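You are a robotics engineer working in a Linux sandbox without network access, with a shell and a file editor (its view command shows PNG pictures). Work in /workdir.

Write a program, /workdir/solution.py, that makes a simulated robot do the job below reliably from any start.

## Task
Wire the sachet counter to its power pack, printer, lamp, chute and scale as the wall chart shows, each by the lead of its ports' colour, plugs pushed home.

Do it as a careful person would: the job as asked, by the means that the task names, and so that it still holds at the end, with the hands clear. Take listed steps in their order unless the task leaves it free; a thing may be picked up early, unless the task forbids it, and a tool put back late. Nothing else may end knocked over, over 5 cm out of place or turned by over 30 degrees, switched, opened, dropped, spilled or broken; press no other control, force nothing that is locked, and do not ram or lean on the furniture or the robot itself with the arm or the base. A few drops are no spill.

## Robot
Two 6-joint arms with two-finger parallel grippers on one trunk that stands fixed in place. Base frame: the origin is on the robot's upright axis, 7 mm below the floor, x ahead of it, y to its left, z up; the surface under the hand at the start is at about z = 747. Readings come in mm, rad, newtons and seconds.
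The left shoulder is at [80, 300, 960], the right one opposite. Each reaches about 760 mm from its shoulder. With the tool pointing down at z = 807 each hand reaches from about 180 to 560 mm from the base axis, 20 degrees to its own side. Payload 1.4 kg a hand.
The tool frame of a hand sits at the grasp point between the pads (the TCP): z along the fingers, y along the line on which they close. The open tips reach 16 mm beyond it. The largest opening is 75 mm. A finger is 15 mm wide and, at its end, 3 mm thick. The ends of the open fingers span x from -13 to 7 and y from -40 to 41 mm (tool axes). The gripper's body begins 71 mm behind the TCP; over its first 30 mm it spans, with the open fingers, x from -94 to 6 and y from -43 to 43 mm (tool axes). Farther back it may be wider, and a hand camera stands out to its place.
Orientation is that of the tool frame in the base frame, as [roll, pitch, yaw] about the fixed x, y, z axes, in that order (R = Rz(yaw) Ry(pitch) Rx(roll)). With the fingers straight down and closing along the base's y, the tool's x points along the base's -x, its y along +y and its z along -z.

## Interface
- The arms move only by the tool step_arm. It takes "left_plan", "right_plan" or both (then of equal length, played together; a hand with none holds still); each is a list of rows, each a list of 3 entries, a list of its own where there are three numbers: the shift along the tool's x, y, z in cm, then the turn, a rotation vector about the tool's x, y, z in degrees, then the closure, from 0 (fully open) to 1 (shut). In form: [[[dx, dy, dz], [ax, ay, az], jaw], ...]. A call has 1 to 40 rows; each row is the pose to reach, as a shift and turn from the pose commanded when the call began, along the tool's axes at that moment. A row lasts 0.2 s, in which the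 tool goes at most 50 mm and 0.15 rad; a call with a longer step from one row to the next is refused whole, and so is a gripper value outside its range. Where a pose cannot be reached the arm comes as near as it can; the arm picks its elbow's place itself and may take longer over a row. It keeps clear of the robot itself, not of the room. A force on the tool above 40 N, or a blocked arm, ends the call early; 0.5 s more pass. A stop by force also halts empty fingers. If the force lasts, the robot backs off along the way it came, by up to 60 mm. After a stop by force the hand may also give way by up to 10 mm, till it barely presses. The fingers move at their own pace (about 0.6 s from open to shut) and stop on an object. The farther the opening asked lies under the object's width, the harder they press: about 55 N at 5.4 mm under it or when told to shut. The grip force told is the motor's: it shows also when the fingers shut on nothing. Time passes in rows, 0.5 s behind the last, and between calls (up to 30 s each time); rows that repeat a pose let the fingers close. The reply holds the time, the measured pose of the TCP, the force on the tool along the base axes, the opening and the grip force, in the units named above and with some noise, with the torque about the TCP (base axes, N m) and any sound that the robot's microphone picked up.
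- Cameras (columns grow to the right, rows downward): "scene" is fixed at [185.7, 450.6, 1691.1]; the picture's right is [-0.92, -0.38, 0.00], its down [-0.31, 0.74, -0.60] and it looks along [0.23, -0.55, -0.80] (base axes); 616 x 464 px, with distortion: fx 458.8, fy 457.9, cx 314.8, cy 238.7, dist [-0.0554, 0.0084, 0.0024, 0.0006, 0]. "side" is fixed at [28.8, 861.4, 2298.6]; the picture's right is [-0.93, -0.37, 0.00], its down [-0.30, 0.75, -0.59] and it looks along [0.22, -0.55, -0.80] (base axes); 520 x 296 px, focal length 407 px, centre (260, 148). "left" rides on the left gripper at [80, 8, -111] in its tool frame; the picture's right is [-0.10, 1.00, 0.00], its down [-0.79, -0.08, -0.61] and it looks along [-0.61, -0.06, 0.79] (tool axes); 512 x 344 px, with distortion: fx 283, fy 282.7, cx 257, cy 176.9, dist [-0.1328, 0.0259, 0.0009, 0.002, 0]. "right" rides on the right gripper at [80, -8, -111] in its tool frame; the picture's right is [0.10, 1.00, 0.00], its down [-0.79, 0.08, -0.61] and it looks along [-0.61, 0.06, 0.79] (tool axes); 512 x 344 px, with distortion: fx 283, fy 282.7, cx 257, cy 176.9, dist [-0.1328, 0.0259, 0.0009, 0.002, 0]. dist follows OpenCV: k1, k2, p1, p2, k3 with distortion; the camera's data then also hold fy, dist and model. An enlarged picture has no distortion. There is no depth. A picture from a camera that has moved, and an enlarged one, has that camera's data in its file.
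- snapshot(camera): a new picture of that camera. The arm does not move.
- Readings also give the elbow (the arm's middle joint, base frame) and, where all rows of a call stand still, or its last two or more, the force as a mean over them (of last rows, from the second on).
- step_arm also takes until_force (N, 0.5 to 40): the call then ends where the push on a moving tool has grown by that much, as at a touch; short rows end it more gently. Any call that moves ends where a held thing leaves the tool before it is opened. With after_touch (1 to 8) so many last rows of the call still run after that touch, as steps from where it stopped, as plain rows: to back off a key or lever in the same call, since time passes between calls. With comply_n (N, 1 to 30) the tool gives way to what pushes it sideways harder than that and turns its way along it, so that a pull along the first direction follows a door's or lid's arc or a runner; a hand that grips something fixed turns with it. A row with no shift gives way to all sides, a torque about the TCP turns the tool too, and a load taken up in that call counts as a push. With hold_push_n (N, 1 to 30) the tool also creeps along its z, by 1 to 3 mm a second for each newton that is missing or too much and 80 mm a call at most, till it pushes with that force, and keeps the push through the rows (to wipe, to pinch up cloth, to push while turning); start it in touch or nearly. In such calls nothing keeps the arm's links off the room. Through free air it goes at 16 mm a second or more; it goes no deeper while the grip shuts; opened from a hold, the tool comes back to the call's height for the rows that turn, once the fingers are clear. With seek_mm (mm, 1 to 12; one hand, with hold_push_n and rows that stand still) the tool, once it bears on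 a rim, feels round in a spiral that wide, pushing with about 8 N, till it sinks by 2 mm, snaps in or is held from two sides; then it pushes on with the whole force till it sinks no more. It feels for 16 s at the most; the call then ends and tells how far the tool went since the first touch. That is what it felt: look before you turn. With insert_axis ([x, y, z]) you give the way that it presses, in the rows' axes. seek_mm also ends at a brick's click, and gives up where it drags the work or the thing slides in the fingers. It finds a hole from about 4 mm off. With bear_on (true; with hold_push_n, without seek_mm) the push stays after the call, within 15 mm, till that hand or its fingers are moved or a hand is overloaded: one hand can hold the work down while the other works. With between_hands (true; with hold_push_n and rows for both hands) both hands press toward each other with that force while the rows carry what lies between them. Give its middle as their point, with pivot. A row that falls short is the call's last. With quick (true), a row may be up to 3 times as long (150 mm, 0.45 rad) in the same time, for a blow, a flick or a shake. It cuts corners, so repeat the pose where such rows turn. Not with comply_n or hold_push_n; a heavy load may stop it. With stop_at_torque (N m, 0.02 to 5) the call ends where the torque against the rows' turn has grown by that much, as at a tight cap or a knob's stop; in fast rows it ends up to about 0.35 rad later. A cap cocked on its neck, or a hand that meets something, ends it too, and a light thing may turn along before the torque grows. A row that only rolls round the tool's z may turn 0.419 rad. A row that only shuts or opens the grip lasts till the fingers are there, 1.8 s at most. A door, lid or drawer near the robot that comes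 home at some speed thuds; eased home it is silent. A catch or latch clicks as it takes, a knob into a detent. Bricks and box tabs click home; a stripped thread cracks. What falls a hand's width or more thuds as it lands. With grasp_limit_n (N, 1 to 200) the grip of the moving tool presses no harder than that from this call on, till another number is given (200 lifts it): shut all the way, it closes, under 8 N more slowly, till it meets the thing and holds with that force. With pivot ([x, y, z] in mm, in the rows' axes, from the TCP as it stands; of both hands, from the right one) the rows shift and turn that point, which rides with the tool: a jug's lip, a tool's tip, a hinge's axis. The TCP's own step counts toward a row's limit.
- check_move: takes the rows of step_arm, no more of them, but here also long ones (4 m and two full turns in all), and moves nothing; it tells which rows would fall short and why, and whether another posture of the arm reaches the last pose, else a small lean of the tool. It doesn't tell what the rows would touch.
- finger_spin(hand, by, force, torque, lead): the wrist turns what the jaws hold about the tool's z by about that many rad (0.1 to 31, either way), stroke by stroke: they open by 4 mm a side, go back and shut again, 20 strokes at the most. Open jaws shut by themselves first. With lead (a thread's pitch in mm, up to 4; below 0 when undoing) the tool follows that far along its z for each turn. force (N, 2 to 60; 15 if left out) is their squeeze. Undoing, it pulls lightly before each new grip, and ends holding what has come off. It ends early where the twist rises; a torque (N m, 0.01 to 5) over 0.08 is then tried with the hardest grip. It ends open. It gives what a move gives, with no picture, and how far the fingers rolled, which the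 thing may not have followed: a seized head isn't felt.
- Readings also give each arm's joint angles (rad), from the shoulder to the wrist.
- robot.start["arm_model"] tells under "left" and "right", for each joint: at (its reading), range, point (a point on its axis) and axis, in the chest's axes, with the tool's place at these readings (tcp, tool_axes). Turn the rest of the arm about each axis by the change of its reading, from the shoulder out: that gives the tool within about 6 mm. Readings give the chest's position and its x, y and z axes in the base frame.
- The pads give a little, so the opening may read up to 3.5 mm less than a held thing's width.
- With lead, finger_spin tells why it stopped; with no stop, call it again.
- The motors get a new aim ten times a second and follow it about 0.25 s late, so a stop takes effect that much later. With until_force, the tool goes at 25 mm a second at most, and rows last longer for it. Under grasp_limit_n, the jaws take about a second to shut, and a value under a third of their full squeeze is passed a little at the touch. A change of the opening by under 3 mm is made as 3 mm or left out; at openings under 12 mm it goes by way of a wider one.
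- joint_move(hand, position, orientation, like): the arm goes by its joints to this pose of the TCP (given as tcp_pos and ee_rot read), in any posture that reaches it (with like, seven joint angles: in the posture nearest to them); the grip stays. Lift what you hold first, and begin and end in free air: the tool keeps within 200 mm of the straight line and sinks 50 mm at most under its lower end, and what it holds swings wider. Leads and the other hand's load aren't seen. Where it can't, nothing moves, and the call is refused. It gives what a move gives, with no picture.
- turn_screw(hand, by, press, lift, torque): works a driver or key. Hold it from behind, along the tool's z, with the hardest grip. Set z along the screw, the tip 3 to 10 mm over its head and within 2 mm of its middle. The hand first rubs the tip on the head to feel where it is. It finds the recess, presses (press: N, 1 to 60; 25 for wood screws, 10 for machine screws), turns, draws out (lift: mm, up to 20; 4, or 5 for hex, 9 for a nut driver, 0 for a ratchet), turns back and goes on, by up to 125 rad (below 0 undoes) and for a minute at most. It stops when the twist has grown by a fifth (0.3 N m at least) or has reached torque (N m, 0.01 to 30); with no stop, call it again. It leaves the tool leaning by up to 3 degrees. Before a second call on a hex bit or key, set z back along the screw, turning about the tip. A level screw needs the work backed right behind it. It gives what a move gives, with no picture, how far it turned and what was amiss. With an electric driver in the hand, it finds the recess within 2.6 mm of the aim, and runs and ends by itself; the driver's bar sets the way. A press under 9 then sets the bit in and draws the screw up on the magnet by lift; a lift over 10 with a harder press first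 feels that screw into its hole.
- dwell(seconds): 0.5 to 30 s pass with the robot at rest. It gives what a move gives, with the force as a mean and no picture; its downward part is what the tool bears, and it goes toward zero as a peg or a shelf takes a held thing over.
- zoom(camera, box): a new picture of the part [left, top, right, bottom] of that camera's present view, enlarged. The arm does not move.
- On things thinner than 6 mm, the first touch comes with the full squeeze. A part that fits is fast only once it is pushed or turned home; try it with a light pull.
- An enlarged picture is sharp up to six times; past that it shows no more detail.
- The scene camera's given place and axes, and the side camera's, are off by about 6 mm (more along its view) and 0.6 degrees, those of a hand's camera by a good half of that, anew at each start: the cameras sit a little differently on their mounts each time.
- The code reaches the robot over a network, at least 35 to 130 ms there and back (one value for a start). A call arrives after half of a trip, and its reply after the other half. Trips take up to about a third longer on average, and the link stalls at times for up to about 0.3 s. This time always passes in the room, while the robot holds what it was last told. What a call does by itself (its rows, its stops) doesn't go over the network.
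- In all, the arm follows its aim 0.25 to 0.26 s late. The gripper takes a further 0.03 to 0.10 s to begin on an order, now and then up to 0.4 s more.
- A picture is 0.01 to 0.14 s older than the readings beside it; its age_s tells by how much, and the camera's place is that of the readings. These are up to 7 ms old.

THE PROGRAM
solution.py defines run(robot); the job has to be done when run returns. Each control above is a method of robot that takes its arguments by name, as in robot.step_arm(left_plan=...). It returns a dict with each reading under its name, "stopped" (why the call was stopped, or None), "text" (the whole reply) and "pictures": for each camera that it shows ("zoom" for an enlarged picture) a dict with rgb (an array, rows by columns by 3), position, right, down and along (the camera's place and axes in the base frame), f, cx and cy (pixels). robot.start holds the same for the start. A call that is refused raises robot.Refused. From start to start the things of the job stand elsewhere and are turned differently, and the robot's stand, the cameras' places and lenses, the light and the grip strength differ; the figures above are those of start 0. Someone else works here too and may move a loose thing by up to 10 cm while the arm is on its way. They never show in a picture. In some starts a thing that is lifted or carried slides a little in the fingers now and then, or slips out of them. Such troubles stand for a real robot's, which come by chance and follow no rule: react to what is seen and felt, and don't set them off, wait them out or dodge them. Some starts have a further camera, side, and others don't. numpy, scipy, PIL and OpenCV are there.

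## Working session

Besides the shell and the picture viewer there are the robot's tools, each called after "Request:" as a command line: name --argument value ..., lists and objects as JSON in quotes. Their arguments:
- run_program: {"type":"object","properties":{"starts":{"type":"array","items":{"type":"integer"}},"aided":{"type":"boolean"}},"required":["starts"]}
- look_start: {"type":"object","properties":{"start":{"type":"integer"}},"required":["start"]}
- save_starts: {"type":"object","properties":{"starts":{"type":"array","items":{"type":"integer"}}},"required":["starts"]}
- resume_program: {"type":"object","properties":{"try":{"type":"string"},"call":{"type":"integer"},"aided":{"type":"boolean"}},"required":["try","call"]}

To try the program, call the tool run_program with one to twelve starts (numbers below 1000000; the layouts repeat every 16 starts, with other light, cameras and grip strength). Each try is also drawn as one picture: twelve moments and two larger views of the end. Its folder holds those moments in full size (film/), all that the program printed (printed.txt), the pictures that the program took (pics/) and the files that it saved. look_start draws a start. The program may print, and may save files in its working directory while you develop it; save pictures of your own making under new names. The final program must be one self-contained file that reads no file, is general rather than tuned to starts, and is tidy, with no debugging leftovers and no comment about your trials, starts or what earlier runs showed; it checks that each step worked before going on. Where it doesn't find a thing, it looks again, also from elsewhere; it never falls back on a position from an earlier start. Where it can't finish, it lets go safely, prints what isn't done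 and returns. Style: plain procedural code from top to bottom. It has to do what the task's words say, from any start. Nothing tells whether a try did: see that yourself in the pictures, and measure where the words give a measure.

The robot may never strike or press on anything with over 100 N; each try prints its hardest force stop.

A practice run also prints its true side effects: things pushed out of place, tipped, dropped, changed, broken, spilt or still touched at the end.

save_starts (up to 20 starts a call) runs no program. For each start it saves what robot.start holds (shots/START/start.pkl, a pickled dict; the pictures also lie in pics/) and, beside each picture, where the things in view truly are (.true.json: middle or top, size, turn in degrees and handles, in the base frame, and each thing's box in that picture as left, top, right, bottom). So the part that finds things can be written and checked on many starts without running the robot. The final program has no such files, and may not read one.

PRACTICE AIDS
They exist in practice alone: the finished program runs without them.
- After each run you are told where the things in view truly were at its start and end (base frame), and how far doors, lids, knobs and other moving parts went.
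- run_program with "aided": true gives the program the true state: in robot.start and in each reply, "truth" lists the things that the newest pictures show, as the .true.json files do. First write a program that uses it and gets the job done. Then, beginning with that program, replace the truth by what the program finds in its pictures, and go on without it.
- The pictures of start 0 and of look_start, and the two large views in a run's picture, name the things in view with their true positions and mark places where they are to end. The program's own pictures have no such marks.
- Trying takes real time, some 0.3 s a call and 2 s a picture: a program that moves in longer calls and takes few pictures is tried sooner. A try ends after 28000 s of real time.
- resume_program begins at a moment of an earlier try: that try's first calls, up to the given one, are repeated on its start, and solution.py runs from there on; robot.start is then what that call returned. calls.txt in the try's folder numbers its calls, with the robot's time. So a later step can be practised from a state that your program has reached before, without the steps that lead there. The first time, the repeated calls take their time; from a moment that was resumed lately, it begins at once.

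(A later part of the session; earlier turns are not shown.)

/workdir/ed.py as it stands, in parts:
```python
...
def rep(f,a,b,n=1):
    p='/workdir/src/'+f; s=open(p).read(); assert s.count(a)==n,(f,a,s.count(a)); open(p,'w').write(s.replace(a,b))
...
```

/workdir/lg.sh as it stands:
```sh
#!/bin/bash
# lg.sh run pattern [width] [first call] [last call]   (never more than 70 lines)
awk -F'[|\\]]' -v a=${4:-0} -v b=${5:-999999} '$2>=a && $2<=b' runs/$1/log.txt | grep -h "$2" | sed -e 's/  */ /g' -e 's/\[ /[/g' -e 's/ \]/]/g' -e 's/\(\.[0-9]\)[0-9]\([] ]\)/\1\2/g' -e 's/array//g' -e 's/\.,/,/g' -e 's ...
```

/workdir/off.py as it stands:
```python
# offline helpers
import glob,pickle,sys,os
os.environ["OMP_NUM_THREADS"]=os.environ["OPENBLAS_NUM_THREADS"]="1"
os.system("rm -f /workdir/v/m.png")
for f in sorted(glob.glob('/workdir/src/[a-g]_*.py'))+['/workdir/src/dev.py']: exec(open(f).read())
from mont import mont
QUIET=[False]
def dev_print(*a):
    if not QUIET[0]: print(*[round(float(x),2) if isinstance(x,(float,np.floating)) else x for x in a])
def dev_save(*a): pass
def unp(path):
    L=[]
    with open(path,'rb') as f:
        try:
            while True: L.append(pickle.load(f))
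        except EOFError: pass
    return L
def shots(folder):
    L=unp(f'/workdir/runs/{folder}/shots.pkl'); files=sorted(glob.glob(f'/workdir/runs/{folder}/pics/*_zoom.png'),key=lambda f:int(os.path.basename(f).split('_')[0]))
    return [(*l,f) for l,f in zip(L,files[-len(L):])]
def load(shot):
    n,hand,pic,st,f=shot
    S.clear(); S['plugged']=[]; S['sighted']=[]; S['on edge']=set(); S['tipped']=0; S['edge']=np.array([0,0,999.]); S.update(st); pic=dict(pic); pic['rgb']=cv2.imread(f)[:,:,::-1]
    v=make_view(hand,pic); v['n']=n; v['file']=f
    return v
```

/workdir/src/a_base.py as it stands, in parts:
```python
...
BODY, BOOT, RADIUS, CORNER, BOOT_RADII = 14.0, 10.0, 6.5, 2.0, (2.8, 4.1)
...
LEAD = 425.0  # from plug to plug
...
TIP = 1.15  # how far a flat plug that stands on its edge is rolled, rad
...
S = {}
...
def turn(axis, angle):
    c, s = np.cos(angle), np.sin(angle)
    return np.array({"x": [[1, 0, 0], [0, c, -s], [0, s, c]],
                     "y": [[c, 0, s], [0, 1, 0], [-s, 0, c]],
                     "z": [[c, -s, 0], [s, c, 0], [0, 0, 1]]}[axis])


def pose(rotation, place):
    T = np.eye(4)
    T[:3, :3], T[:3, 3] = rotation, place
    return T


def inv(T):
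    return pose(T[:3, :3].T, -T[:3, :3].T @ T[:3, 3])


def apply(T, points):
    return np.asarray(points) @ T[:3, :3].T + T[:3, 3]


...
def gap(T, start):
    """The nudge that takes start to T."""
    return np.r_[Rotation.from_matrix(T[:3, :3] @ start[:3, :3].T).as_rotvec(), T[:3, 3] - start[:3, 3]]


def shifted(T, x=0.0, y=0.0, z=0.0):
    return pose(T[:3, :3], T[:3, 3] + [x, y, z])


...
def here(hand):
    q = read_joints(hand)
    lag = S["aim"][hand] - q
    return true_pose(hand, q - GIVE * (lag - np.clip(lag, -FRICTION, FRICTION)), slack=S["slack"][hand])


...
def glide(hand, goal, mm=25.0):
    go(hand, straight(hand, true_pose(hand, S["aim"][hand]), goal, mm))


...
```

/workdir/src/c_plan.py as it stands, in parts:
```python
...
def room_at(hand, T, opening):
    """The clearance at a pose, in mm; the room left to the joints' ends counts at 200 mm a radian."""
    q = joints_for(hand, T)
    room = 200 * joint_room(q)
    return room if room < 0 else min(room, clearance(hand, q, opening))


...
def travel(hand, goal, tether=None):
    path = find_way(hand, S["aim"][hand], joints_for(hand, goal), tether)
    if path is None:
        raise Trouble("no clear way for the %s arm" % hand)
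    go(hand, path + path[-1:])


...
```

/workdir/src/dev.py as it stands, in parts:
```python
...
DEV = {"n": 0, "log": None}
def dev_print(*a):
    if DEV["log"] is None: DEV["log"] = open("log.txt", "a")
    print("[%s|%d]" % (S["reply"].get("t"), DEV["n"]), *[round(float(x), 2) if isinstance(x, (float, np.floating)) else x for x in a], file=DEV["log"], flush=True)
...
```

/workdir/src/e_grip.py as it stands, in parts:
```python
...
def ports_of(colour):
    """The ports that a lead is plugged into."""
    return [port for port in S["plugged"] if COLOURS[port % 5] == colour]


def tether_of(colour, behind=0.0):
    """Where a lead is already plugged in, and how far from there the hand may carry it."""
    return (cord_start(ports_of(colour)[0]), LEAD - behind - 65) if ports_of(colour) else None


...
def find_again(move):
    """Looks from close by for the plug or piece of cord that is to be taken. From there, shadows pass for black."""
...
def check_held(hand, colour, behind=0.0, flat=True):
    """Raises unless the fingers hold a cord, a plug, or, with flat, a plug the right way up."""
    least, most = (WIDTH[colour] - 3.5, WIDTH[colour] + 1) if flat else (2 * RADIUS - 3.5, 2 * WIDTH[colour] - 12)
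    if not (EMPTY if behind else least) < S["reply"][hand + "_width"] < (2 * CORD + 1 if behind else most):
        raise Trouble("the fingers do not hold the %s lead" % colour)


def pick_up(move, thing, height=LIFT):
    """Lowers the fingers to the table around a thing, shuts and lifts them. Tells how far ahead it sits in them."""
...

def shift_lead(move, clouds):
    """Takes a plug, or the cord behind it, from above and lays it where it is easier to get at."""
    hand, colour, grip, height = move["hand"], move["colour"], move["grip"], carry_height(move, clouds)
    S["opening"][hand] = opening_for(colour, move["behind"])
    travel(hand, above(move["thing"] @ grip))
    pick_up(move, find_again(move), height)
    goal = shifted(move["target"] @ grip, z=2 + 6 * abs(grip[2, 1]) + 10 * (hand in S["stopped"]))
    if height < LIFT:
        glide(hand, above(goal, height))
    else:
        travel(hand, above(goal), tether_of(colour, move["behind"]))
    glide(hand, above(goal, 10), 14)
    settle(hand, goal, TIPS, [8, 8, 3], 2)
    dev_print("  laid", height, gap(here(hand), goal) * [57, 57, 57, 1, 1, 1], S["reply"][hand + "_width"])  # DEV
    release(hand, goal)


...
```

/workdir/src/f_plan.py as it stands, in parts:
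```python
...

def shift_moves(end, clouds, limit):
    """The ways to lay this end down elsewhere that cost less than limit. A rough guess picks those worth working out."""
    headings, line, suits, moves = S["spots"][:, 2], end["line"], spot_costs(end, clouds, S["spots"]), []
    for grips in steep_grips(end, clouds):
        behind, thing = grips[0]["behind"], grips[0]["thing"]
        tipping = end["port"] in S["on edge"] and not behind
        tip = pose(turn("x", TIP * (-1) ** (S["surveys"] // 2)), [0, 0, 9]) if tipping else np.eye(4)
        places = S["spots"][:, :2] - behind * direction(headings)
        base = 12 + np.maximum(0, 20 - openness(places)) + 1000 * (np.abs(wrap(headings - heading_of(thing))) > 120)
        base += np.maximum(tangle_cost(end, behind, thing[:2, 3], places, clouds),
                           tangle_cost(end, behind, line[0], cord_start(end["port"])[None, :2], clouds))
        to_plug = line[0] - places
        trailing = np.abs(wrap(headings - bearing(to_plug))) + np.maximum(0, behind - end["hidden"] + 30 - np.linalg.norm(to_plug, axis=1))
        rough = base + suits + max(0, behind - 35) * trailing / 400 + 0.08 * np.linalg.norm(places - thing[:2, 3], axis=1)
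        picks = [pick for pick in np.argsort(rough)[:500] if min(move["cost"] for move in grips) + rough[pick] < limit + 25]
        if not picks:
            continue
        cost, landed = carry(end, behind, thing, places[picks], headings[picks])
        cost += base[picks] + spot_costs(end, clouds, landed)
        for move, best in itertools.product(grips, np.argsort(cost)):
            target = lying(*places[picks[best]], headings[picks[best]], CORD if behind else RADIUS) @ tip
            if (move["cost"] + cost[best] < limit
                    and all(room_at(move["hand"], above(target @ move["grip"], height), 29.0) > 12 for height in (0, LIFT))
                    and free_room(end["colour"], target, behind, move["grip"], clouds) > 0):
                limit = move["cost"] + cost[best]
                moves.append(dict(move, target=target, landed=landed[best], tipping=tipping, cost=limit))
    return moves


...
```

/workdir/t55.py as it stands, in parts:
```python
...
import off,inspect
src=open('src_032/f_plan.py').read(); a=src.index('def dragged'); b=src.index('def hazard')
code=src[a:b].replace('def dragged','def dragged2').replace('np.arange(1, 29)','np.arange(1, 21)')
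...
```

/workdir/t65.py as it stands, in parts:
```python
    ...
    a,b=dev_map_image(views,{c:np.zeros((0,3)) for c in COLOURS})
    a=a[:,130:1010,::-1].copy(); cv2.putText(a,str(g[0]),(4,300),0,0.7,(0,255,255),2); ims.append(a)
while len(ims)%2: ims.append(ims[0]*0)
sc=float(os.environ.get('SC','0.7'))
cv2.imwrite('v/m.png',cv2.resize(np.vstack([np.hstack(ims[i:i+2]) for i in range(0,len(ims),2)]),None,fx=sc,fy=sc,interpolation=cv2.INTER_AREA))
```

View /workdir/v/m.png

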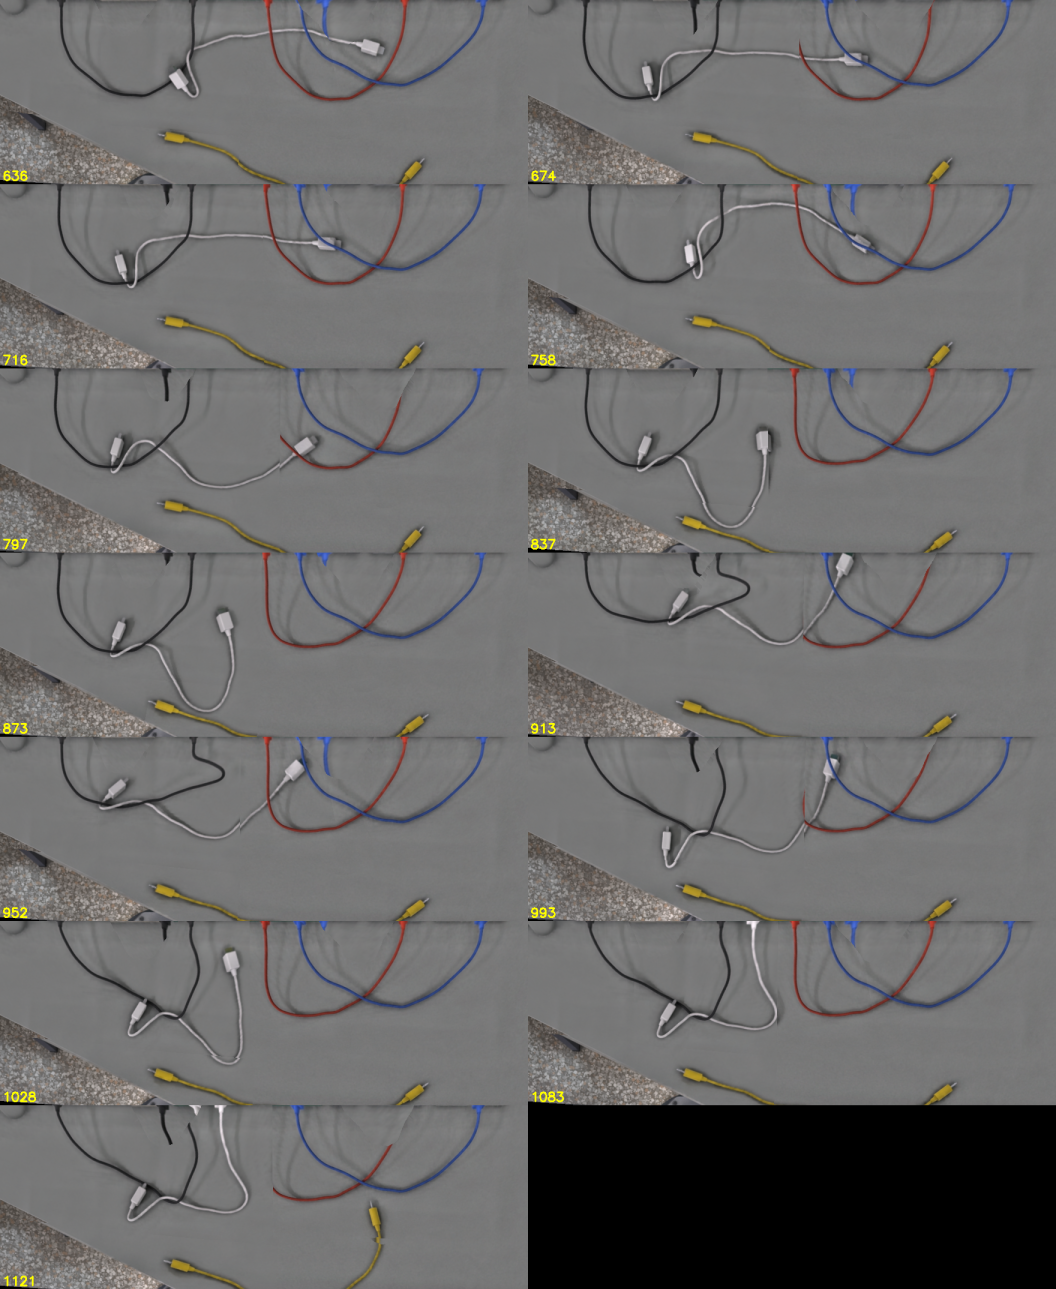

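```bash
cd /workdir && sed -i 's/a=a\[:,130:1010,::-1\]/a=a[:,130:int(os.environ.get("W","1010")),::-1]/; s/while len(ims)%2: ims.append(ims\[0\]\*0)/C=int(os.environ.get("C","2"))\nwhile len(ims)%C: ims.append(ims[0]*0)/; s/np.hstack(ims\[i:i+2\]) for i in range(0,len(ims),2)/np.hstack(ims[i:i+C]) for i in range(0,len(ims),C)/' t65.py && W=630 C=5 SC=0.6 python3 t65.py 049_start4004 1200-2600 > /dev/null
```

```text
(no output)
```

View /workdir/v/m.png

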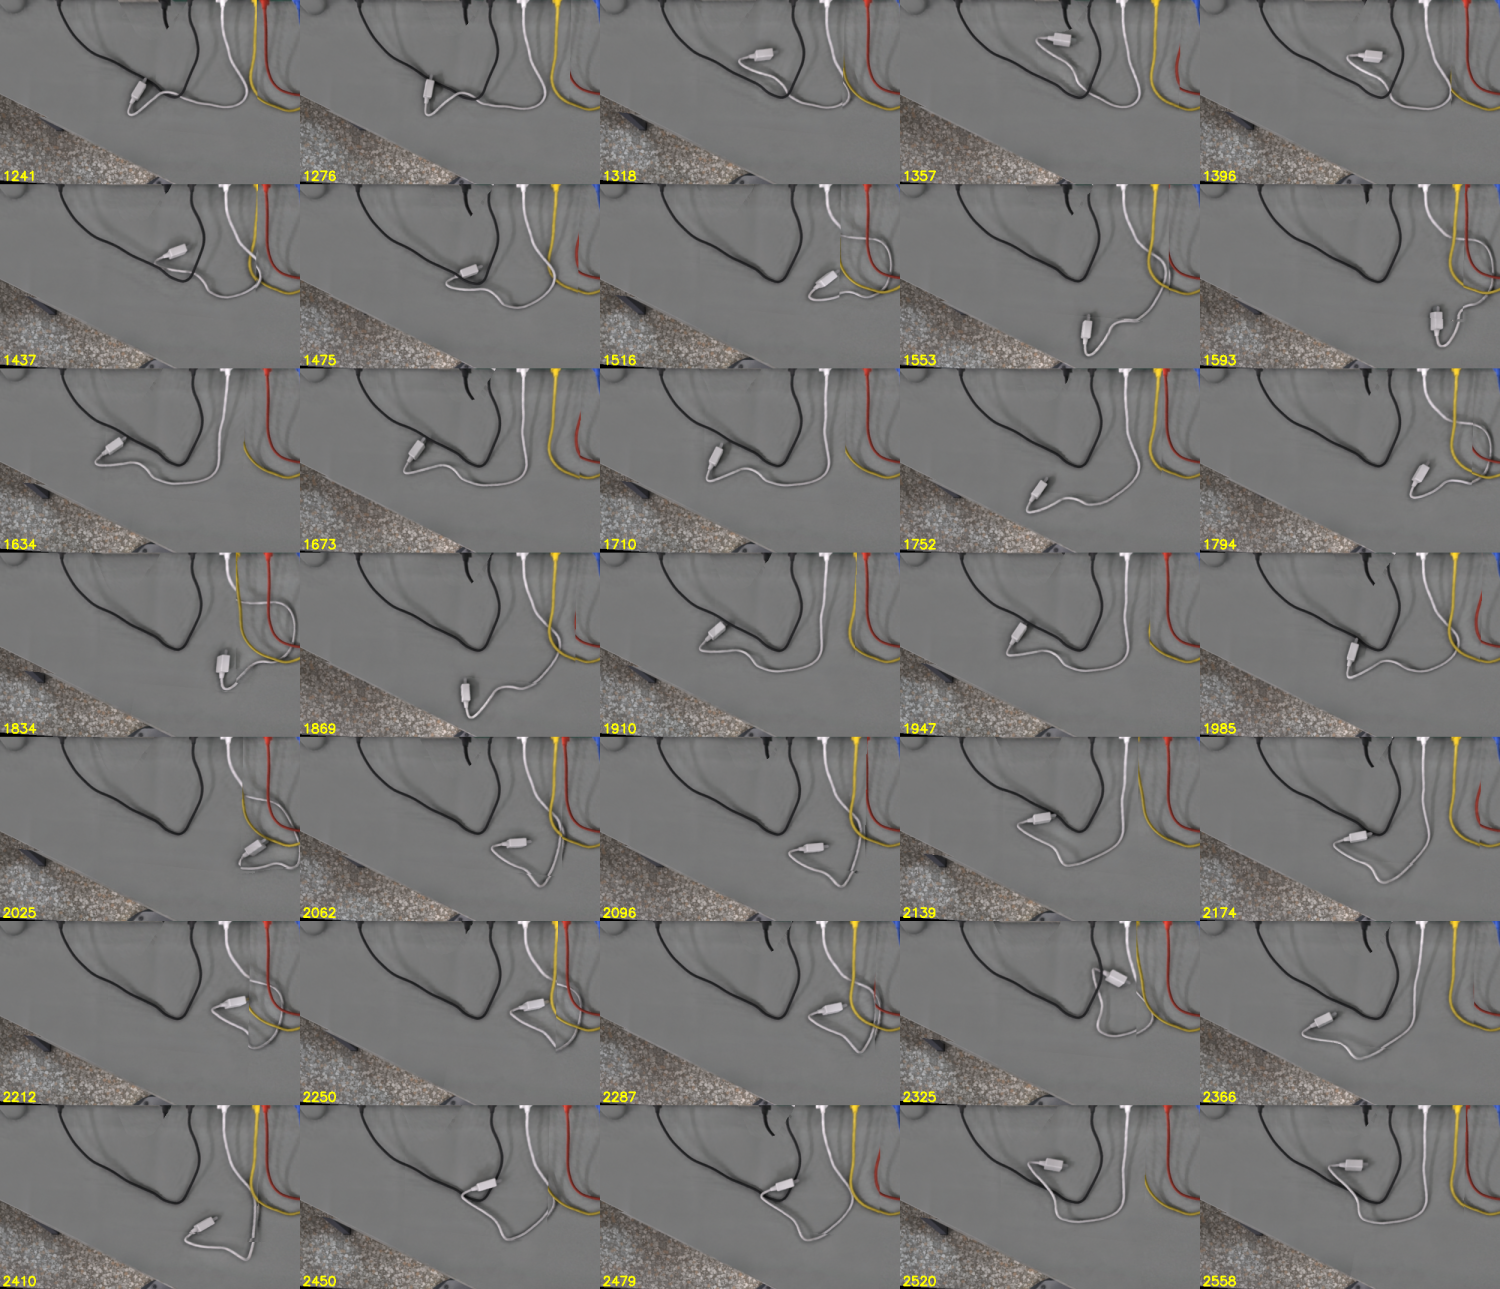

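```bash
cd /workdir && grep -il "stretch\|straighten\|taut" runs/*/solution.py | sed 's/_start.*//' | sort | uniq -c; ls runs | sed 's/_start.*//' | sort | uniq -c | tr '\n' ' '; echo; for d in runs/0[2-5]*; do [ -f $d/log.txt ] && n=$(grep -c "fingers do not hold the \(white\|blue\)" $d/log.txt) && [ $n -ge 2 ] && echo $d $n $(tail -1 $d/printed.txt); done; cat sm.sh mv.sh
```

```text
      4 runs/015
      1 runs/016
      1 runs/017
      1 runs/018
      1 runs/019
      1 runs/020
      1 runs/021
      6 runs/022
     12 runs/023
      1 runs/033
      1 runs/034
      1 runs/035
      4 015       1 016       1 017       1 018       1 019       1 020       1 021       6 022      12 023      12 024       1 025       1 026       1 027      12 028       1 029       1 030      12 031      12 032       1 033       1 034       1 035       1 036       1 037       1 038       1 039       1 040      12 041       1 042       1 043       1 044       1 045       1 046       1 047      12 048      12 049       3 050 
runs/022_start0 7 home 0 plugged 8 setbacks 14
runs/023_start13 4 home 10 plugged 10 setbacks 4
runs/024_start43 13 home 6 plugged 6 setbacks 16
runs/032_start215 13 home 9 plugged 9 setbacks 19
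runs/041_start3005 14 home 9 plugged 9 setbacks 17
runs/050_start4011 2 home 10 plugged 10 setbacks 2
#!/bin/bash
for r in runs/$1_*; do echo "${r#*start} m$(grep -c MOVE $r/log.txt) snaps $(grep -c snap $r/log.txt) pops $(grep -c pop $r/log.txt) out $(grep seated $r/log.txt | tail -10 | awk '{printf "%.1f ", $4}') $(grep 'TROUBLE\|stopped' $r/log.txt | grep -v 'no lead can' | sed -e 's/^\[[0-9.]*|//' -e 's/\] TROUBLE//' -e 's/the //g' | cut -c1-40 | head -6 | tr '\n' ';')"; done
#!/bin/bash
# mv.sh run [first] [last]: the moves and setbacks, short
N=200 ./lg.sh $1 "MOVE\|TROUBLE" 130 $2 $3 | sed -e 's/ grip.*\]//' -e 's/[()]//g' -e 's/\.\]/]/g' -e 's/MOVE \(.\)[a-z]*/\1/' -e 's/behind \([0-9]*\)\(\.0\)\?/b\1/' -e 's/, /,/g' -e 's/\],\[/>/' -e 's/\[\[//' -e 's/\]\]//' -e 's/TROUBLE/!/' -e 's/the //g' -e 's/ lead does not lie as it seemed to/ MOVED/' -e 's/fingers do not hold/MISS/' | awk '/!/{k=$0; sub(/^[^!]*/,"",k); if (k!=last || k !~ /no lead/) printf " %s", k; last=k; next} {last=""; printf "\n%s", $0}' | head -${N:-45}; echo
```

```bash
cd /workdir && cat x33.py; ls -d runs/03[3-9]* runs/040* runs/04[2-7]* runs/02[5-7]* runs/029* runs/030*; for r in 033 034 035 036 037 038 039 040; do echo == $r; tail -7 runs/${r}_*/solution.py | head -4 | cut -c1-220; tail -6 runs/${r}_*/log.txt | cut -c1-160; done
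```

```text
def trial(sign):
    views = survey(min(SIDE, key=is_parked))
    layers, clouds = make_map(views)
    end = loose_ends("blue", layers, clouds)[0]
    line = end["line"]; k = 9
    thing = cord_at(clouds["blue"], line[k], bearing(line[k - 2] - line[k + 2]))
    opts = []
    for hand, flip, pitch, dh, dx in itertools.product(SIDE, (0, 180), (0, 15, -15), (0, 15, -15, 30, -30), (0, 30, -30)):
        grip = grip_pose(pitch, 0, 0, flip, CORD, 15)
        target = shifted(thing, x=dx) @ pose(turn("z", np.radians(dh)) @ turn("x", sign * 1.15), [0, 0, 9])
        room = min(room_at(hand, above(T @ grip, h), 15.0) for T in (thing, target) for h in (0, LIFT))
        opts.append((min(room, 10) - abs(dh) / 30 - abs(pitch) / 30 - abs(dx) / 60, hand, grip, target))
    room, hand, grip, target = max(opts, key=lambda o: o[0])
    dev_print("TRIAL", sign, room, hand, thing[:2, 3], dev_truth("blue")[0])
    if room < 0: return
    move = dict(end, hand=hand, thing=thing, behind=45, grip=grip, target=target)
    make_way_for(hand)
    S["opening"][hand] = 15.0
    travel(hand, above(thing @ grip))
    pick_up(move, find_again(move))
    goal = target @ grip
    travel(hand, above(goal), tether_of("blue", 45))
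    glide(hand, above(goal, 10), 14)
    settle(hand, goal, TIPS, [8, 8, 2], 3)
    S["robot"].snapshot(camera=hand); DEV["n"] += 1
    dev_print("TRIAL laid", gap(here(hand), goal) * [57, 57, 57, 1, 1, 1], S["reply"][hand + "_width"], dev_truth("blue")[0])
    set_fingers(hand, 12.0)
    S["robot"].snapshot(camera=hand); DEV["n"] += 1
    dev_print("TRIAL open", dev_truth("blue")[0])
    release(hand, goal)
    S["robot"].snapshot(camera=hand); DEV["n"] += 1
    dev_print("TRIAL after", dev_truth("blue")[0])
runs/025_start43
runs/026_start43
runs/027_start43
runs/029_start59
runs/030_start59
runs/033_start215
runs/034_start215
runs/035_start215
runs/036_start215
runs/037_start212
runs/038_start212
runs/039_start212
runs/040_start212
runs/042_start3005
runs/043_start215
runs/044_start43
runs/045_start215
runs/046_start215
runs/047_start24
== 033
    goal = shifted(move["target"] @ grip, z=2 + 6 * abs(grip[2, 1]) + 10 * (hand in S["stopped"]))
    travel(hand, above(goal), tether_of(colour, move["behind"]))
    glide(hand, above(goal, 10), 14)
    settle(hand, goal, TIPS, [8, 8, 3], 2)
[1227.4|1050] STRETCH 405 401.65 [-267.31  -46.32   19.61] [-0.08 -2.43  0.8 ] 12.1 [array([-252.2 ,  -58.64,   18.31, -141.33,   90.  ]), array([ -16.12, -394.
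[1228.3|1051] STRETCH 415 405.33 [-270.32  -43.87   18.66] [-0.81 -4.53  0.1 ] 12.1 [array([-254.5 ,  -56.55,   18.31, -161.33,   89.  ]), array([ -16.12, -394.
[1229.3|1052] STRETCH 425 408.08 [-271.3   -41.26   19.71] [-1.43 -5.63 -1.1 ] 12.1 [array([-256.09,  -54.12,   19.31, -158.33,   87.  ]), array([ -16.12, -394.
[1230.3|1053] STRETCH 435 411.02 [-273.8   -39.43   19.82] [ 0.35 -6.39  0.4 ] 12.1 [array([-257.83,  -52.82,   19.31, -161.33,   86.  ]), array([ -15.92, -393.
[1237.7|1059]     steer [ -5.  50.   0. -31.   0.   0.] [ -2.  48.   1. -36.   1.   2.] [-0.49 -0.03  0.    0.14  0.83  0.08]
[1237.7|1059]   laid [-0.49 -0.03  0.    0.13  0.95  0.06] 12.1
== 034
    S["robot"].snapshot(camera=hand); DEV["n"] += 1
    dev_print("  laid", gap(here(hand), goal) * [57, 57, 57, 1, 1, 1], S["reply"][hand + "_width"])  # DEV
    release(hand, goal)
    S["robot"].snapshot(camera="scene"); DEV["n"] += 1
[1239.2|1005]     steer [  0.  49.   0. -36.   0.   6.] [  0.  46.   1. -37.  -0.   3.] [ 0.26 -0.55  0.01 -0.13  0.29  0.6 ]
[1240.4|1006]   down [ 0.32 -0.38  0.05 -0.97  0.36  2.6 ]
[1241.6|1007]   shut 0.9 -1.28
[1248.7|1012]     steer [  0.  50.  -0. -37.   0.   7.] [  2.  44.   3. -30.  -0.   2.] [-0.4   0.64  0.28 -1.75 -0.4   1.45]
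[1248.7|1014]   laid [-0.4   0.64  0.28 -1.6  -0.3   1.44] 0.9
[1252.3|1019] STRETCH after [array([-297.11, -203.4 ,  -24.69,  144.67,   72.  ]), array([ -16.12, -394.96,    1.31,   -2.33,   90.  ])]
== 035
    S["robot"].snapshot(camera=hand); DEV["n"] += 1
    dev_print("  laid", gap(here(hand), goal) * [57, 57, 57, 1, 1, 1], S["reply"][hand + "_width"])  # DEV
    release(hand, goal)
    S["robot"].snapshot(camera="scene"); DEV["n"] += 1
[1242.7|1009]     steer [  0.  43.  -0. -38.   0.  11.] [ -1.  40.   2. -38.   0.  10.] [-0.42 -0.45 -0.1  -0.18 -0.57  0.76]
[1243.9|1010]   down [-0.13 -0.28  0.03 -1.03  0.11  2.04]
[1245.0|1011]   shut 2.0 0.23
[1251.4|1016]     steer [  3.  47.   0. -32.   0.   0.] [  2.  37.   6. -36.  -1.  -3.] [0.33 0.21 0.14 0.73 0.14 2.26]
[1251.4|1018]   laid [0.33 0.21 0.14 0.78 0.06 2.27] 2.0
[1254.8|1023] STRETCH after [array([-213.34, -195.59,  -29.69, -100.33,   90.  ]), array([ -15.14, -395.15,    1.31,   -2.33,   90.  ])]
== 036
    dev_print("TRIAL laid", gap(here(hand), goal) * [57, 57, 57, 1, 1, 1], S["reply"][hand + "_width"], dev_truth("blue")[0])
    set_fingers(hand, 12.0)
    S["robot"].snapshot(camera=hand); DEV["n"] += 1
    dev_print("TRIAL open", dev_truth("blue")[0])
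[1150.0|989]   plug blue [ -98. -405.] -110 0.53
[1150.0|989]   plug blue [-101. -409.] 20 0.53
[1150.0|989]   plug blue [ -77. -344.] 70 0.52
[1150.0|989]   plug blue [ -34. -386.] -55 0.52
[1150.0|989]   plug blue [ -98. -405.] -110 0.51
[1150.0|989] TRIAL 1 -19.9 right [-204.32 -306.51] [-185.61 -274.61  -29.69  -89.33   90.  ]
== 037
    builtins.print("home", len(home), "plugged", len(S["plugged"]), "setbacks", DEV.get("setbacks", 0))
def run(robot):
    dev_resume(robot, "032_start212", 622)
    attempt(plug_in, 'right', 4, inv(plugging_grip()) @ nudge(np.eye(4), np.array([0, 10.5/57, 0.01, 4.9, 0, 5.5])))
[760.5|627]   lean 0 -33.74
[762.8|628]     steer [-36.  30. -66.  -0. -31. -28.] [-34.  37. -72.   3. -28. -28.] [-0.37  0.41 -0.2   0.45  0.37 -1.09]
[763.8|629]     steer [ 5.  0.  0.  0. 13.  6.] [ 7. -3.  1.  1. 21.  8.] [-0.66 -0.15 -1.14  0.86 -2.12  1.07]
[764.6|630]     steer [  0.   0.   0.   0. -13.  -6.] [ -0.  -0.   2.  -4. -16.  -7.] [-0.4   0.18 -0.25 -0.11  0.67  0.11]
[765.8|631]     steer [-19.   0.  -0. -16. -35. -16.] [-18.   1.  -3. -18. -37. -19.] [ 0.62  0.24  1.12 -0.58  3.54  1.2 ]
[765.8|631]   touch [1.42 3.54 1.2 ]
== 038
    builtins.print("home", len(home), "plugged", len(S["plugged"]), "setbacks", DEV.get("setbacks", 0))
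def run(robot):
    dev_resume(robot, "032_start212", 622)
    attempt(plug_in, 'right', 4, inv(plugging_grip()) @ nudge(np.eye(4), np.array([0, 10.5/57, 0.01, 4.9, 0, 5.5])))
[760.4|626]   fit blue [0.05 1.06 0.09 0.72 1.05 0.42] 1.02
[760.4|626]   held [ 0.05 11.55  0.65  5.68  1.06  5.78] 16.1
[760.4|627]   port 4 [ 0.46  0.6  -0.66] {2: 0.83, 3: 0.82, 7: 0.92}
[760.4|627] TROUBLE the blue plug sits askew in the fingers
== 039
    builtins.print("home", len(home), "plugged", len(S["plugged"]), "setbacks", DEV.get("setbacks", 0))
def run(robot):
    dev_resume(robot, "032_start212", 622)
    attempt(plug_in, 'right', 4, inv(plugging_grip()) @ nudge(np.eye(4), np.array([0, 6/57, 0.01, 4.2, 0, 4.5])))
[771.2|634]   push 13 [9.99 0.43 2.05] [-15.62  -2.48   4.1 ] [-0.09 -0.29 -0.29]
[773.0|635]   push 17 [10.61  0.44  1.49] [-18.17  -1.69   1.4 ] [ 0.04 -0.16 -0.19]
[774.9|636]   push 20 [10.62  0.39  1.15] [-21.55  -1.34  -0.1 ] [-0.02 -0.06 -0.27]
[776.5|637]   push 20 [10.65  0.48  0.14] [-25.84  -0.93   4.5 ] [-0.52  1.23 -0.4 ]
[778.1|638]    >> ['heard: snap']
[778.1|638]   push 20 [15.23 -0.25  1.41] [-16.19   2.08  -2.  ] [ 0.31 -1.7  -0.28]
== 040
    builtins.print("home", len(home), "plugged", len(S["plugged"]), "setbacks", DEV.get("setbacks", 0))
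def run(robot):
    dev_resume(robot, "032_start212", 647)
    attempt(check_port, 4)
[831.6|670]   port 4 [ 0.11 -0.11 -1.34] {2: 0.97, 3: 0.87, 4: 0.81, 7: 0.96}
[831.6|671]   fit blue [ 0.   -0.72 -0.04  1.75  0.08  0.25] 1.06
[831.6|671]   fit blue [-0.08  1.28  0.36  2.02  0.02  0.18] 0.97
[831.6|671]   fit blue [-0.02  1.36  0.37  4.67 -0.01  0.41] 0.97
[831.6|671]   fit blue [ 0.02  0.73  0.47 -0.06 -0.03 -0.04] 0.42
[831.6|671] seated 4 -1.75 [1.06, 0.97, 0.97, 0.42]
```

```bash
cd /workdir && for r in 033 034 035; do echo == $r; sed -n '/^def dev_end/,$p' runs/${r}_*/solution.py | tail -n +3 | cut -c1-200; grep "STRETCH\|MOVE\|shut" runs/${r}_*/log.txt | cut -c1-170; done 2>&1 | head -150
```

```text
== 033
def run(robot):
    dev_resume(robot, "032_start215", 930)
    pass
    for _ in range(3):
        if len(S["plugged"]) < 10: attempt(do_next_move)
    dev_end([])

def stretch(move):
    hand, start = move["hand"], cord_start(ports_of(move["colour"])[0])
    def at(b, length, turn_by=0):
        return above(lying(*(start[:2] + length * direction([b])[0]), b + turn_by) @ move["grip"], 50)
    opts = [(b, t) for t in (0, 20, -20, 40, -40) for b in range(110, 251, 5)]
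    b, t = max(opts, key=lambda o: min(14, *[room_at(hand, at(o[0], L, o[1]), 17.0) for L in (340, 440)]))
    dev_print("STRETCH", b, t, [room_at(hand, at(b, L, t), 17.0) for L in (340, 440)], STEP * len(move["line"]))
    travel(hand, at(b, 340, t), tether_of(move["colour"]))
    for L in (360, 380, 395, 405, 415, 425, 435):
        glide(hand, at(b, L, t), 7)
        p = (here(hand) @ inv(move["grip"]))[:3, 3]
        dev_print("STRETCH", L, np.linalg.norm(p - start), p, turn("z", -S["cal"][0]) @ S["reply"][hand + "_wrist_force"], S["reply"][hand + "_width"], dev_truth(move["colour"]))
        if L - np.linalg.norm(p - start) > 18: break
    S["robot"].snapshot(camera="scene"); DEV["n"] += 1
    glide(hand, at(b, 340, t), 14)

def shift_lead(move):
    hand, colour, grip = move["hand"], move["colour"], move["grip"]
    S["opening"][hand] = opening_for(colour, move["behind"])
    travel(hand, above(move["thing"] @ grip))
    pick_up(move, find_again(move))
    if move["tipping"]: stretch(move)
    goal = shifted(move["target"] @ grip, z=2 + 6 * abs(grip[2, 1]) + 10 * (hand in S["stopped"]))
    travel(hand, above(goal), tether_of(colour, move["behind"]))
    glide(hand, above(goal, 10), 14)
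    settle(hand, goal, TIPS, [8, 8, 3], 2)
    dev_print("  laid", gap(here(hand), goal) * [57, 57, 57, 1, 1, 1], S["reply"][hand + "_width"])  # DEV
    release(hand, goal)
TIP = 0.0
[1107.3|949] MOVE right blue 4 behind 0 [array([-190., -300.,   75.]), array([-210., -235.,  -40.])] grip [ 0.  0. -1.] 20 
[1121.8|958]   shut 12.1 -0.04
[1123.4|959] STRETCH 125 -40 [82.11037402495771, 17.15849166768902] 390.0
[1127.4|962] STRETCH 360 359.08 [-242.19  -80.81   19.99] [-1.63 -2.53  0.6 ] 12.1 [array([-231.83,  -97.26,   19.31,  -22.33,   93.  ]), array([ -15.14, -395.15,    1.31
[1128.6|963] STRETCH 380 379.81 [-253.42  -63.23   18.42] [-1.98 -3.27 -0.2 ] 12.1 [array([-242.41,  -78.82,   17.31,  -22.33,   93.  ]), array([ -15.14, -395.15,    1.31
[1129.7|964] STRETCH 395 392.87 [-260.54  -52.32   19.61] [-1.53 -3.57 -0.1 ] 12.1 [array([-249.29,  -67.29,   18.31,  -20.33,   93.  ]), array([ -16.12, -394.96,    1.31
[1130.7|965] STRETCH 405 400.89 [-265.52  -46.08   20.65] [-1.39 -3.39  0.7 ] 12.1 [array([-253.2 ,  -61.38,   19.31,  -21.33,   93.  ]), array([ -16.12, -394.96,    1.31
[1131.7|966] STRETCH 415 406.64 [-269.27  -41.63   19.99] [-1.53 -4.08 -0.4 ] 12.1 [array([-256.29,  -57.25,   18.31,  -39.33,   92.  ]), array([ -16.12, -394.93,    1.31
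[1132.6|967] STRETCH 425 409.4 [-271.38  -39.75   20.46] [-1.06 -4.78  0.1 ] 12.1 [array([-258.36,  -55.21,   19.31,  -71.33,   91.  ]), array([ -16.12, -394.93,    1.31,
[1133.6|968] STRETCH 435 412.27 [-273.44  -37.74   21.4 ] [-0.47 -7.96 -0.1 ] 12.1 [array([-259.  ,  -52.85,   20.31, -107.33,   90.  ]), array([ -16.12, -394.93,    2.31
[1161.5|997] MOVE left blue 4 behind 0 [array([-209., -235.,   15.])] grip [ 0.7  0.  -0.7] 7 
[1180.4|1010]   shut 12.1 3.55
[1203.6|1034] MOVE right blue 4 behind 0 [array([-207., -237.,   20.]), array([-230., -285.,   60.])] grip [ 0.  0. -1.] 30 
[1217.9|1043]   shut 12.1 -0.02
[1219.5|1044] STRETCH 125 -40 [82.11037402495771, 17.15849166768902] 405.0
[1224.0|1047] STRETCH 360 358.56 [-243.04  -81.98   19.28] [-2.69 -4.76 -0.6 ] 12.1 [array([-230.6 ,  -94.23,   19.31, -106.33,   90.  ]), array([ -16.12, -394.93,    1.3
[1225.1|1048] STRETCH 380 377.54 [-254.01  -66.43   18.87] [-1.94 -2.57  0.4 ] 12.1 [array([-240.6 ,  -77.95,   18.31, -106.33,   90.  ]), array([ -16.12, -394.93,    1.3
[1226.4|1049] STRETCH 395 394.26 [-263.58  -52.79   20.33] [-2.65 -4.06  0.  ] 12.1 [array([-249.1 ,  -65.04,   19.31, -111.33,   90.  ]), array([ -16.12, -394.93,    1.3
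[1227.4|1050] STRETCH 405 401.65 [-267.31  -46.32   19.61] [-0.08 -2.43  0.8 ] 12.1 [array([-252.2 ,  -58.64,   18.31, -141.33,   90.  ]), array([ -16.12, -394.93,    1.3
[1228.3|1051] STRETCH 415 405.33 [-270.32  -43.87   18.66] [-0.81 -4.53  0.1 ] 12.1 [array([-254.5 ,  -56.55,   18.31, -161.33,   89.  ]), array([ -16.12, -394.93,    1.3
[1229.3|1052] STRETCH 425 408.08 [-271.3   -41.26   19.71] [-1.43 -5.63 -1.1 ] 12.1 [array([-256.09,  -54.12,   19.31, -158.33,   87.  ]), array([ -16.12, -394.93,    1.3
[1230.3|1053] STRETCH 435 411.02 [-273.8   -39.43   19.82] [ 0.35 -6.39  0.4 ] 12.1 [array([-257.83,  -52.82,   19.31, -161.33,   86.  ]), array([ -15.92, -393.9 ,    2.3
== 034
def run(robot):
    dev_resume(robot, "032_start215", 930)
    pass
    for _ in range(2):
        if len(S["plugged"]) < 10: attempt(do_next_move)
    dev_end([])

def stretch(move):
    hand, start = move["hand"], cord_start(ports_of(move["colour"])[0])
    sign = np.sign(move["target"][2, 1])
    def at(b, e, length, roll):
        return pose(turn("z", np.radians(b)) @ turn("y", -np.radians(e)), start) @ pose(turn("x", sign * roll), [length, 0, 0]) @ move["grip"]
    def reach(o):
        return len(list(itertools.takewhile(lambda r: min(room_at(hand, at(*o, L, r), 17.0) for L in (380, 415)) > 6, np.arange(0, 2, 0.2))))
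    o = max(itertools.product(range(100, 261, 5), (10, 15, 20, 25, 35)), key=reach)
    most = 0.2 * (reach(o) - 1)
    dev_print("STRETCH", o, sign, most)
    travel(hand, at(*o, 350, 0), tether_of(move["colour"]))
    glide(hand, at(*o, 415, 0), 7)
    glide(hand, at(*o, 415, most), 7)
    p = (here(hand) @ inv(move["grip"]))[:3, 3]
    dev_print("STRETCH", np.linalg.norm(p - start), p, turn("z", -S["cal"][0]) @ S["reply"][hand + "_wrist_force"], S["reply"][hand + "_width"], dev_truth(move["colour"]))
    S["robot"].snapshot(camera="scene"); DEV["n"] += 1
    for _ in range(DWELL): S["robot"].dwell(seconds=30); DEV["n"] += 1
    glide(hand, at(*o, 370, most), 7)
    glide(hand, at(*o, 350, 1.15), 7)

def shift_lead(move):
    hand, colour, grip = move["hand"], move["colour"], move["grip"]
    S["opening"][hand] = opening_for(colour, move["behind"])
    travel(hand, above(move["thing"] @ grip))
    pick_up(move, find_again(move))
    if move["tipping"]: stretch(move)
    goal = shifted(move["target"] @ grip, z=2 + 6 * abs(grip[2, 1]) + 10 * (hand in S["stopped"]))
    travel(hand, above(goal), tether_of(colour, move["behind"]))
    glide(hand, above(goal, 10), 14)
    settle(hand, goal, TIPS, [8, 8, 3], 2)
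    S["robot"].snapshot(camera="scene"); DEV["n"] += 1
    S["robot"].snapshot(camera=hand); DEV["n"] += 1
    dev_print("  laid", gap(here(hand), goal) * [57, 57, 57, 1, 1, 1], S["reply"][hand + "_width"])  # DEV
    release(hand, goal)
    S["robot"].snapshot(camera="scene"); DEV["n"] += 1
    S["robot"].snapshot(camera=hand); DEV["n"] += 1
    dev_print("STRETCH after", dev_truth(colour))
DWELL = 2
[1107.2|949] MOVE right blue 4 behind 0 [array([-190., -300.,   75.]), array([-210., -235.,  -40.])] grip [ 0.  0. -1.] 20 
[1123.4|959]   shut 12.1 0.13
[1125.0|960] STRETCH (140, 10) 1.0 0.4
[1132.2|964] STRETCH 410.19 [-346.65 -115.6    73.79] [-0.69 -3.94 -0.7 ] 12.1 [array([-331.8 , -124.65,   71.31,  114.67,   99.  ]), array([ -16.12, -394.93,    1.31,   
[1222.6|996] MOVE right blue 4 behind 151.0 [array([-254., -274.,  139.]), array([-204., -309.,  100.])] grip [ 0.  0. -1.] 95 
[1241.6|1007]   shut 0.9 -1.28
[1252.3|1019] STRETCH after [array([-297.11, -203.4 ,  -24.69,  144.67,   72.  ]), array([ -16.12, -394.96,    1.31,   -2.33,   90.  ])]
== 035
def run(robot):
    dev_resume(robot, "032_start215", 930)
    S['surveys'] += 2
    for _ in range(2):
        if len(S["plugged"]) < 10: attempt(do_next_move)
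    dev_end([])

def stretch(move):
    hand, start = move["hand"], cord_start(ports_of(move["colour"])[0])
    sign = np.sign(move["target"][2, 1])
    def at(b, e, length, roll):
        return pose(turn("z", np.radians(b)) @ turn("y", -np.radians(e)), start) @ pose(turn("x", sign * roll), [length, 0, 0]) @ move["grip"]
    def reach(o):
        return len(list(itertools.takewhile(lambda r: min(room_at(hand, at(*o, L, r), 17.0) for L in (380, 415)) > 6, np.arange(0, 2, 0.2))))
    o = max(itertools.product(range(100, 261, 5), (10, 15, 20, 25, 35)), key=reach)
    most = 0.2 * (reach(o) - 1)
    dev_print("STRETCH", o, sign, most)
    travel(hand, at(*o, 350, 0), tether_of(move["colour"]))
    glide(hand, at(*o, 415, 0), 7)
    glide(hand, at(*o, 415, most), 7)
    p = (here(hand) @ inv(move["grip"]))[:3, 3]
    dev_print("STRETCH", np.linalg.norm(p - start), p, turn("z", -S["cal"][0]) @ S["reply"][hand + "_wrist_force"], S["reply"][hand + "_width"], dev_truth(move["colour"]))
    S["robot"].snapshot(camera="scene"); DEV["n"] += 1
    for _ in range(DWELL): S["robot"].dwell(seconds=30); DEV["n"] += 1
    glide(hand, at(*o, 370, most), 7)
    glide(hand, at(*o, 350, 1.15), 7)

def shift_lead(move):
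    hand, colour, grip = move["hand"], move["colour"], move["grip"]
    S["opening"][hand] = opening_for(colour, move["behind"])
    travel(hand, above(move["thing"] @ grip))
    pick_up(move, find_again(move))
    if move["tipping"]: stretch(move)
    goal = shifted(move["target"] @ grip, z=2 + 6 * abs(grip[2, 1]) + 10 * (hand in S["stopped"]))
    travel(hand, above(goal), tether_of(colour, move["behind"]))
    glide(hand, above(goal, 10), 14)
    settle(hand, goal, TIPS, [8, 8, 3], 2)
```

```bash
cd /workdir && python3 - <<'E'
import cv2,numpy as np
ims=[cv2.imread(f'runs/{r}_start215/film.png')[600:,640:] for r in ('033','034','035')]
ims.append(ims[0]*0)
cv2.imwrite('v/m.png',np.vstack([np.hstack(ims[:2]),np.hstack(ims[2:])]))
E
```

```text
(no output)
```

View /workdir/v/m.png

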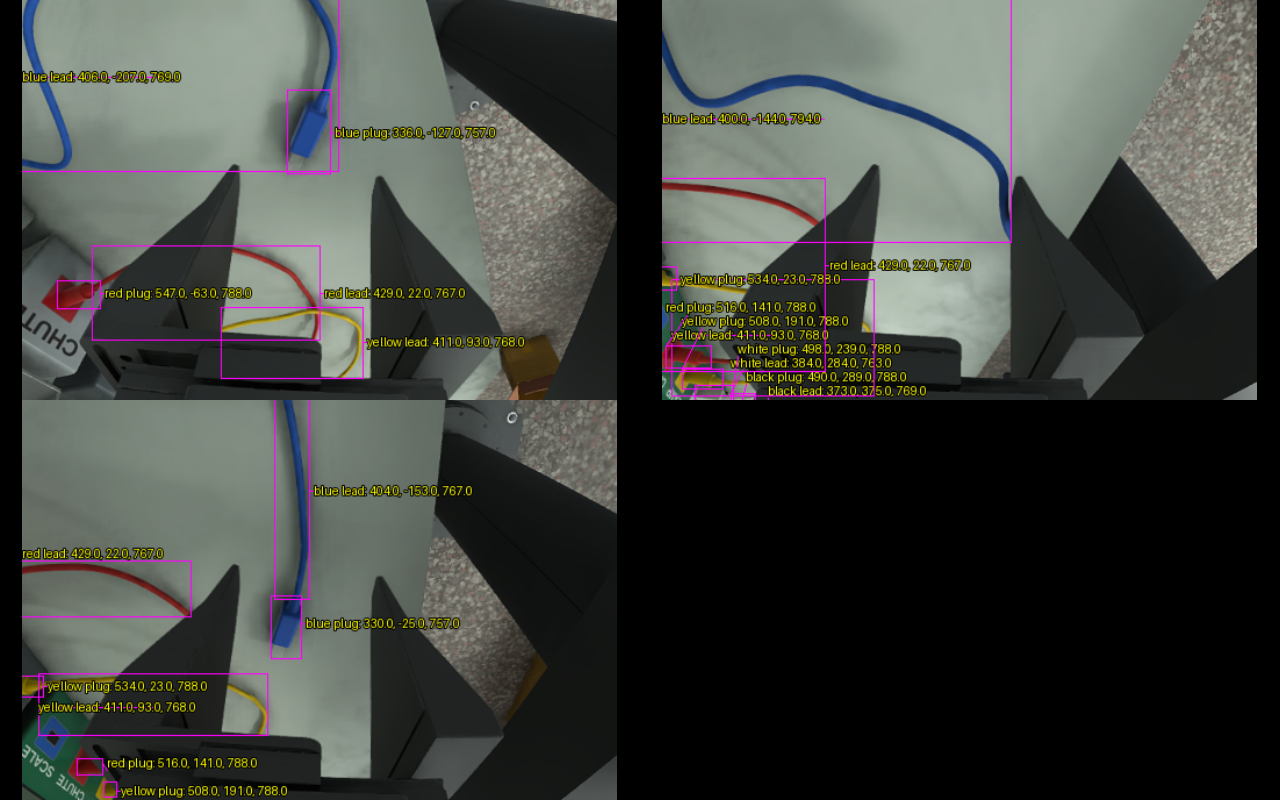

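```bash
cd /workdir && cp -r src src_050 && cat ed.py && grep -n "def cord_start" -A3 src/d_see.py && grep -n "def lying" -A3 src/d_see.py && python3 - <<'E'
from ed import *
rep('e_grip.py','''def shift_lead(move, clouds):''','''def bend_cord(move):
    """Pulls a plugged lead gently taut, square to the plug in the hand. The bend that stays props that plug flat."""
    hand, tether = move["hand"], tether_of(move["colour"])
    grip = pose(turn("y", np.radians(100)), [0, 0, 0]) @ shifted(move["grip"], x=BODY + BOOT)

    def held_at(length, heading, rise, spin):
        cord = turn("z", np.radians(heading)) @ turn("y", -np.radians(rise)) @ turn("x", np.radians(spin))
        return pose(cord, tether[0]) @ shifted(grip, x=length)

    lengths = np.arange(LEAD - 135, LEAD, 10)
    way = max(itertools.product(range(120, 241, 10), range(30, 71, 10), range(0, 360, 30)),
              key=lambda way: min(25, *(room_at(hand, held_at(length, *way), 17.0) for length in lengths[[0, -1]])) - way[1] / 10)
    dev_print("  bend", way, [room_at(hand, held_at(length, *way), 17.0) for length in lengths[[0, -1]]])  # DEV
    travel(hand, held_at(lengths[0], *way), tether)
    for length in lengths[1:]:
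        glide(hand, held_at(length, *way))
        dev_print("  taut", length, np.linalg.norm(gap(here(hand), held_at(length, *way))[3:]), S["reply"][hand + "_wrist_force"])  # DEV
        if np.linalg.norm(gap(here(hand), held_at(length, *way))[3:]) > 14:
            break
    S["robot"].snapshot(camera="scene"); DEV["n"] += 1  # DEV
    glide(hand, held_at(lengths[0], *way))
    check_held(hand, move["colour"], flat=False)


def shift_lead(move, clouds):''')
rep('e_grip.py','''    pick_up(move, find_again(move), height)
''','''    pick_up(move, find_again(move), height)
    if move["tipping"] and ports_of(colour):
        bend_cord(move)
''')
rep('f_plan.py','''        tip = pose(turn("x", TIP * (-1) ** (S["surveys"] // 2)), [0, 0, 9]) if tipping else np.eye(4)
''','')
rep('f_plan.py','''CORD if behind else RADIUS) @ tip
''','''CORD if behind else RADIUS)
            target = tipped(target, end["colour"]) if tipping else target
''')
rep('f_plan.py','''def shift_moves(end, clouds, limit):''','''def tipped(plug, colour):
    """The pose for letting go of a plug that stood on edge: its underside is rolled towards the lead's plugged end, if any."""
    side = np.sign(apply(inv(plug), tether_of(colour)[0])[1]) if ports_of(colour) else (-1) ** (S["surveys"] // 2)
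    return plug @ pose(turn("x", TIP * side), [0, 0, 9])


def shift_moves(end, clouds, limit):''')
E
./res.sh 032_start215 930 3 "pass"
```

```text
import re
def rep(f,a,b,n=1):
    p='/workdir/src/'+f; s=open(p).read(); assert s.count(a)==n,(f,a,s.count(a)); open(p,'w').write(s.replace(a,b))
def fn(f,name,new):
    """replace a whole top-level function"""
    p='/workdir/src/'+f; s=open(p).read(); m=re.search(r'^def %s\(.*?(?=^(def |# ----|class )|\Z)'%name,s,re.S|re.M); assert m,name
    open(p,'w').write(s[:m.start()]+(new.strip('\n')+'\n\n\n' if new.strip() else '')+s[m.end():])
17:def cord_start(port):
18-    """Where the cord leaves a plug that is home in this port."""
19-    return port_place(port) - [2 * BODY + BOOT, 0, 0]
20-
3:def lying(x, y, heading, radius=RADIUS):
4-    """The pose of a plug, or of a piece of cord, that lies on the table."""
5-    return pose(turn("z", np.radians(heading)), [x, y, TABLE + radius])
6-
```

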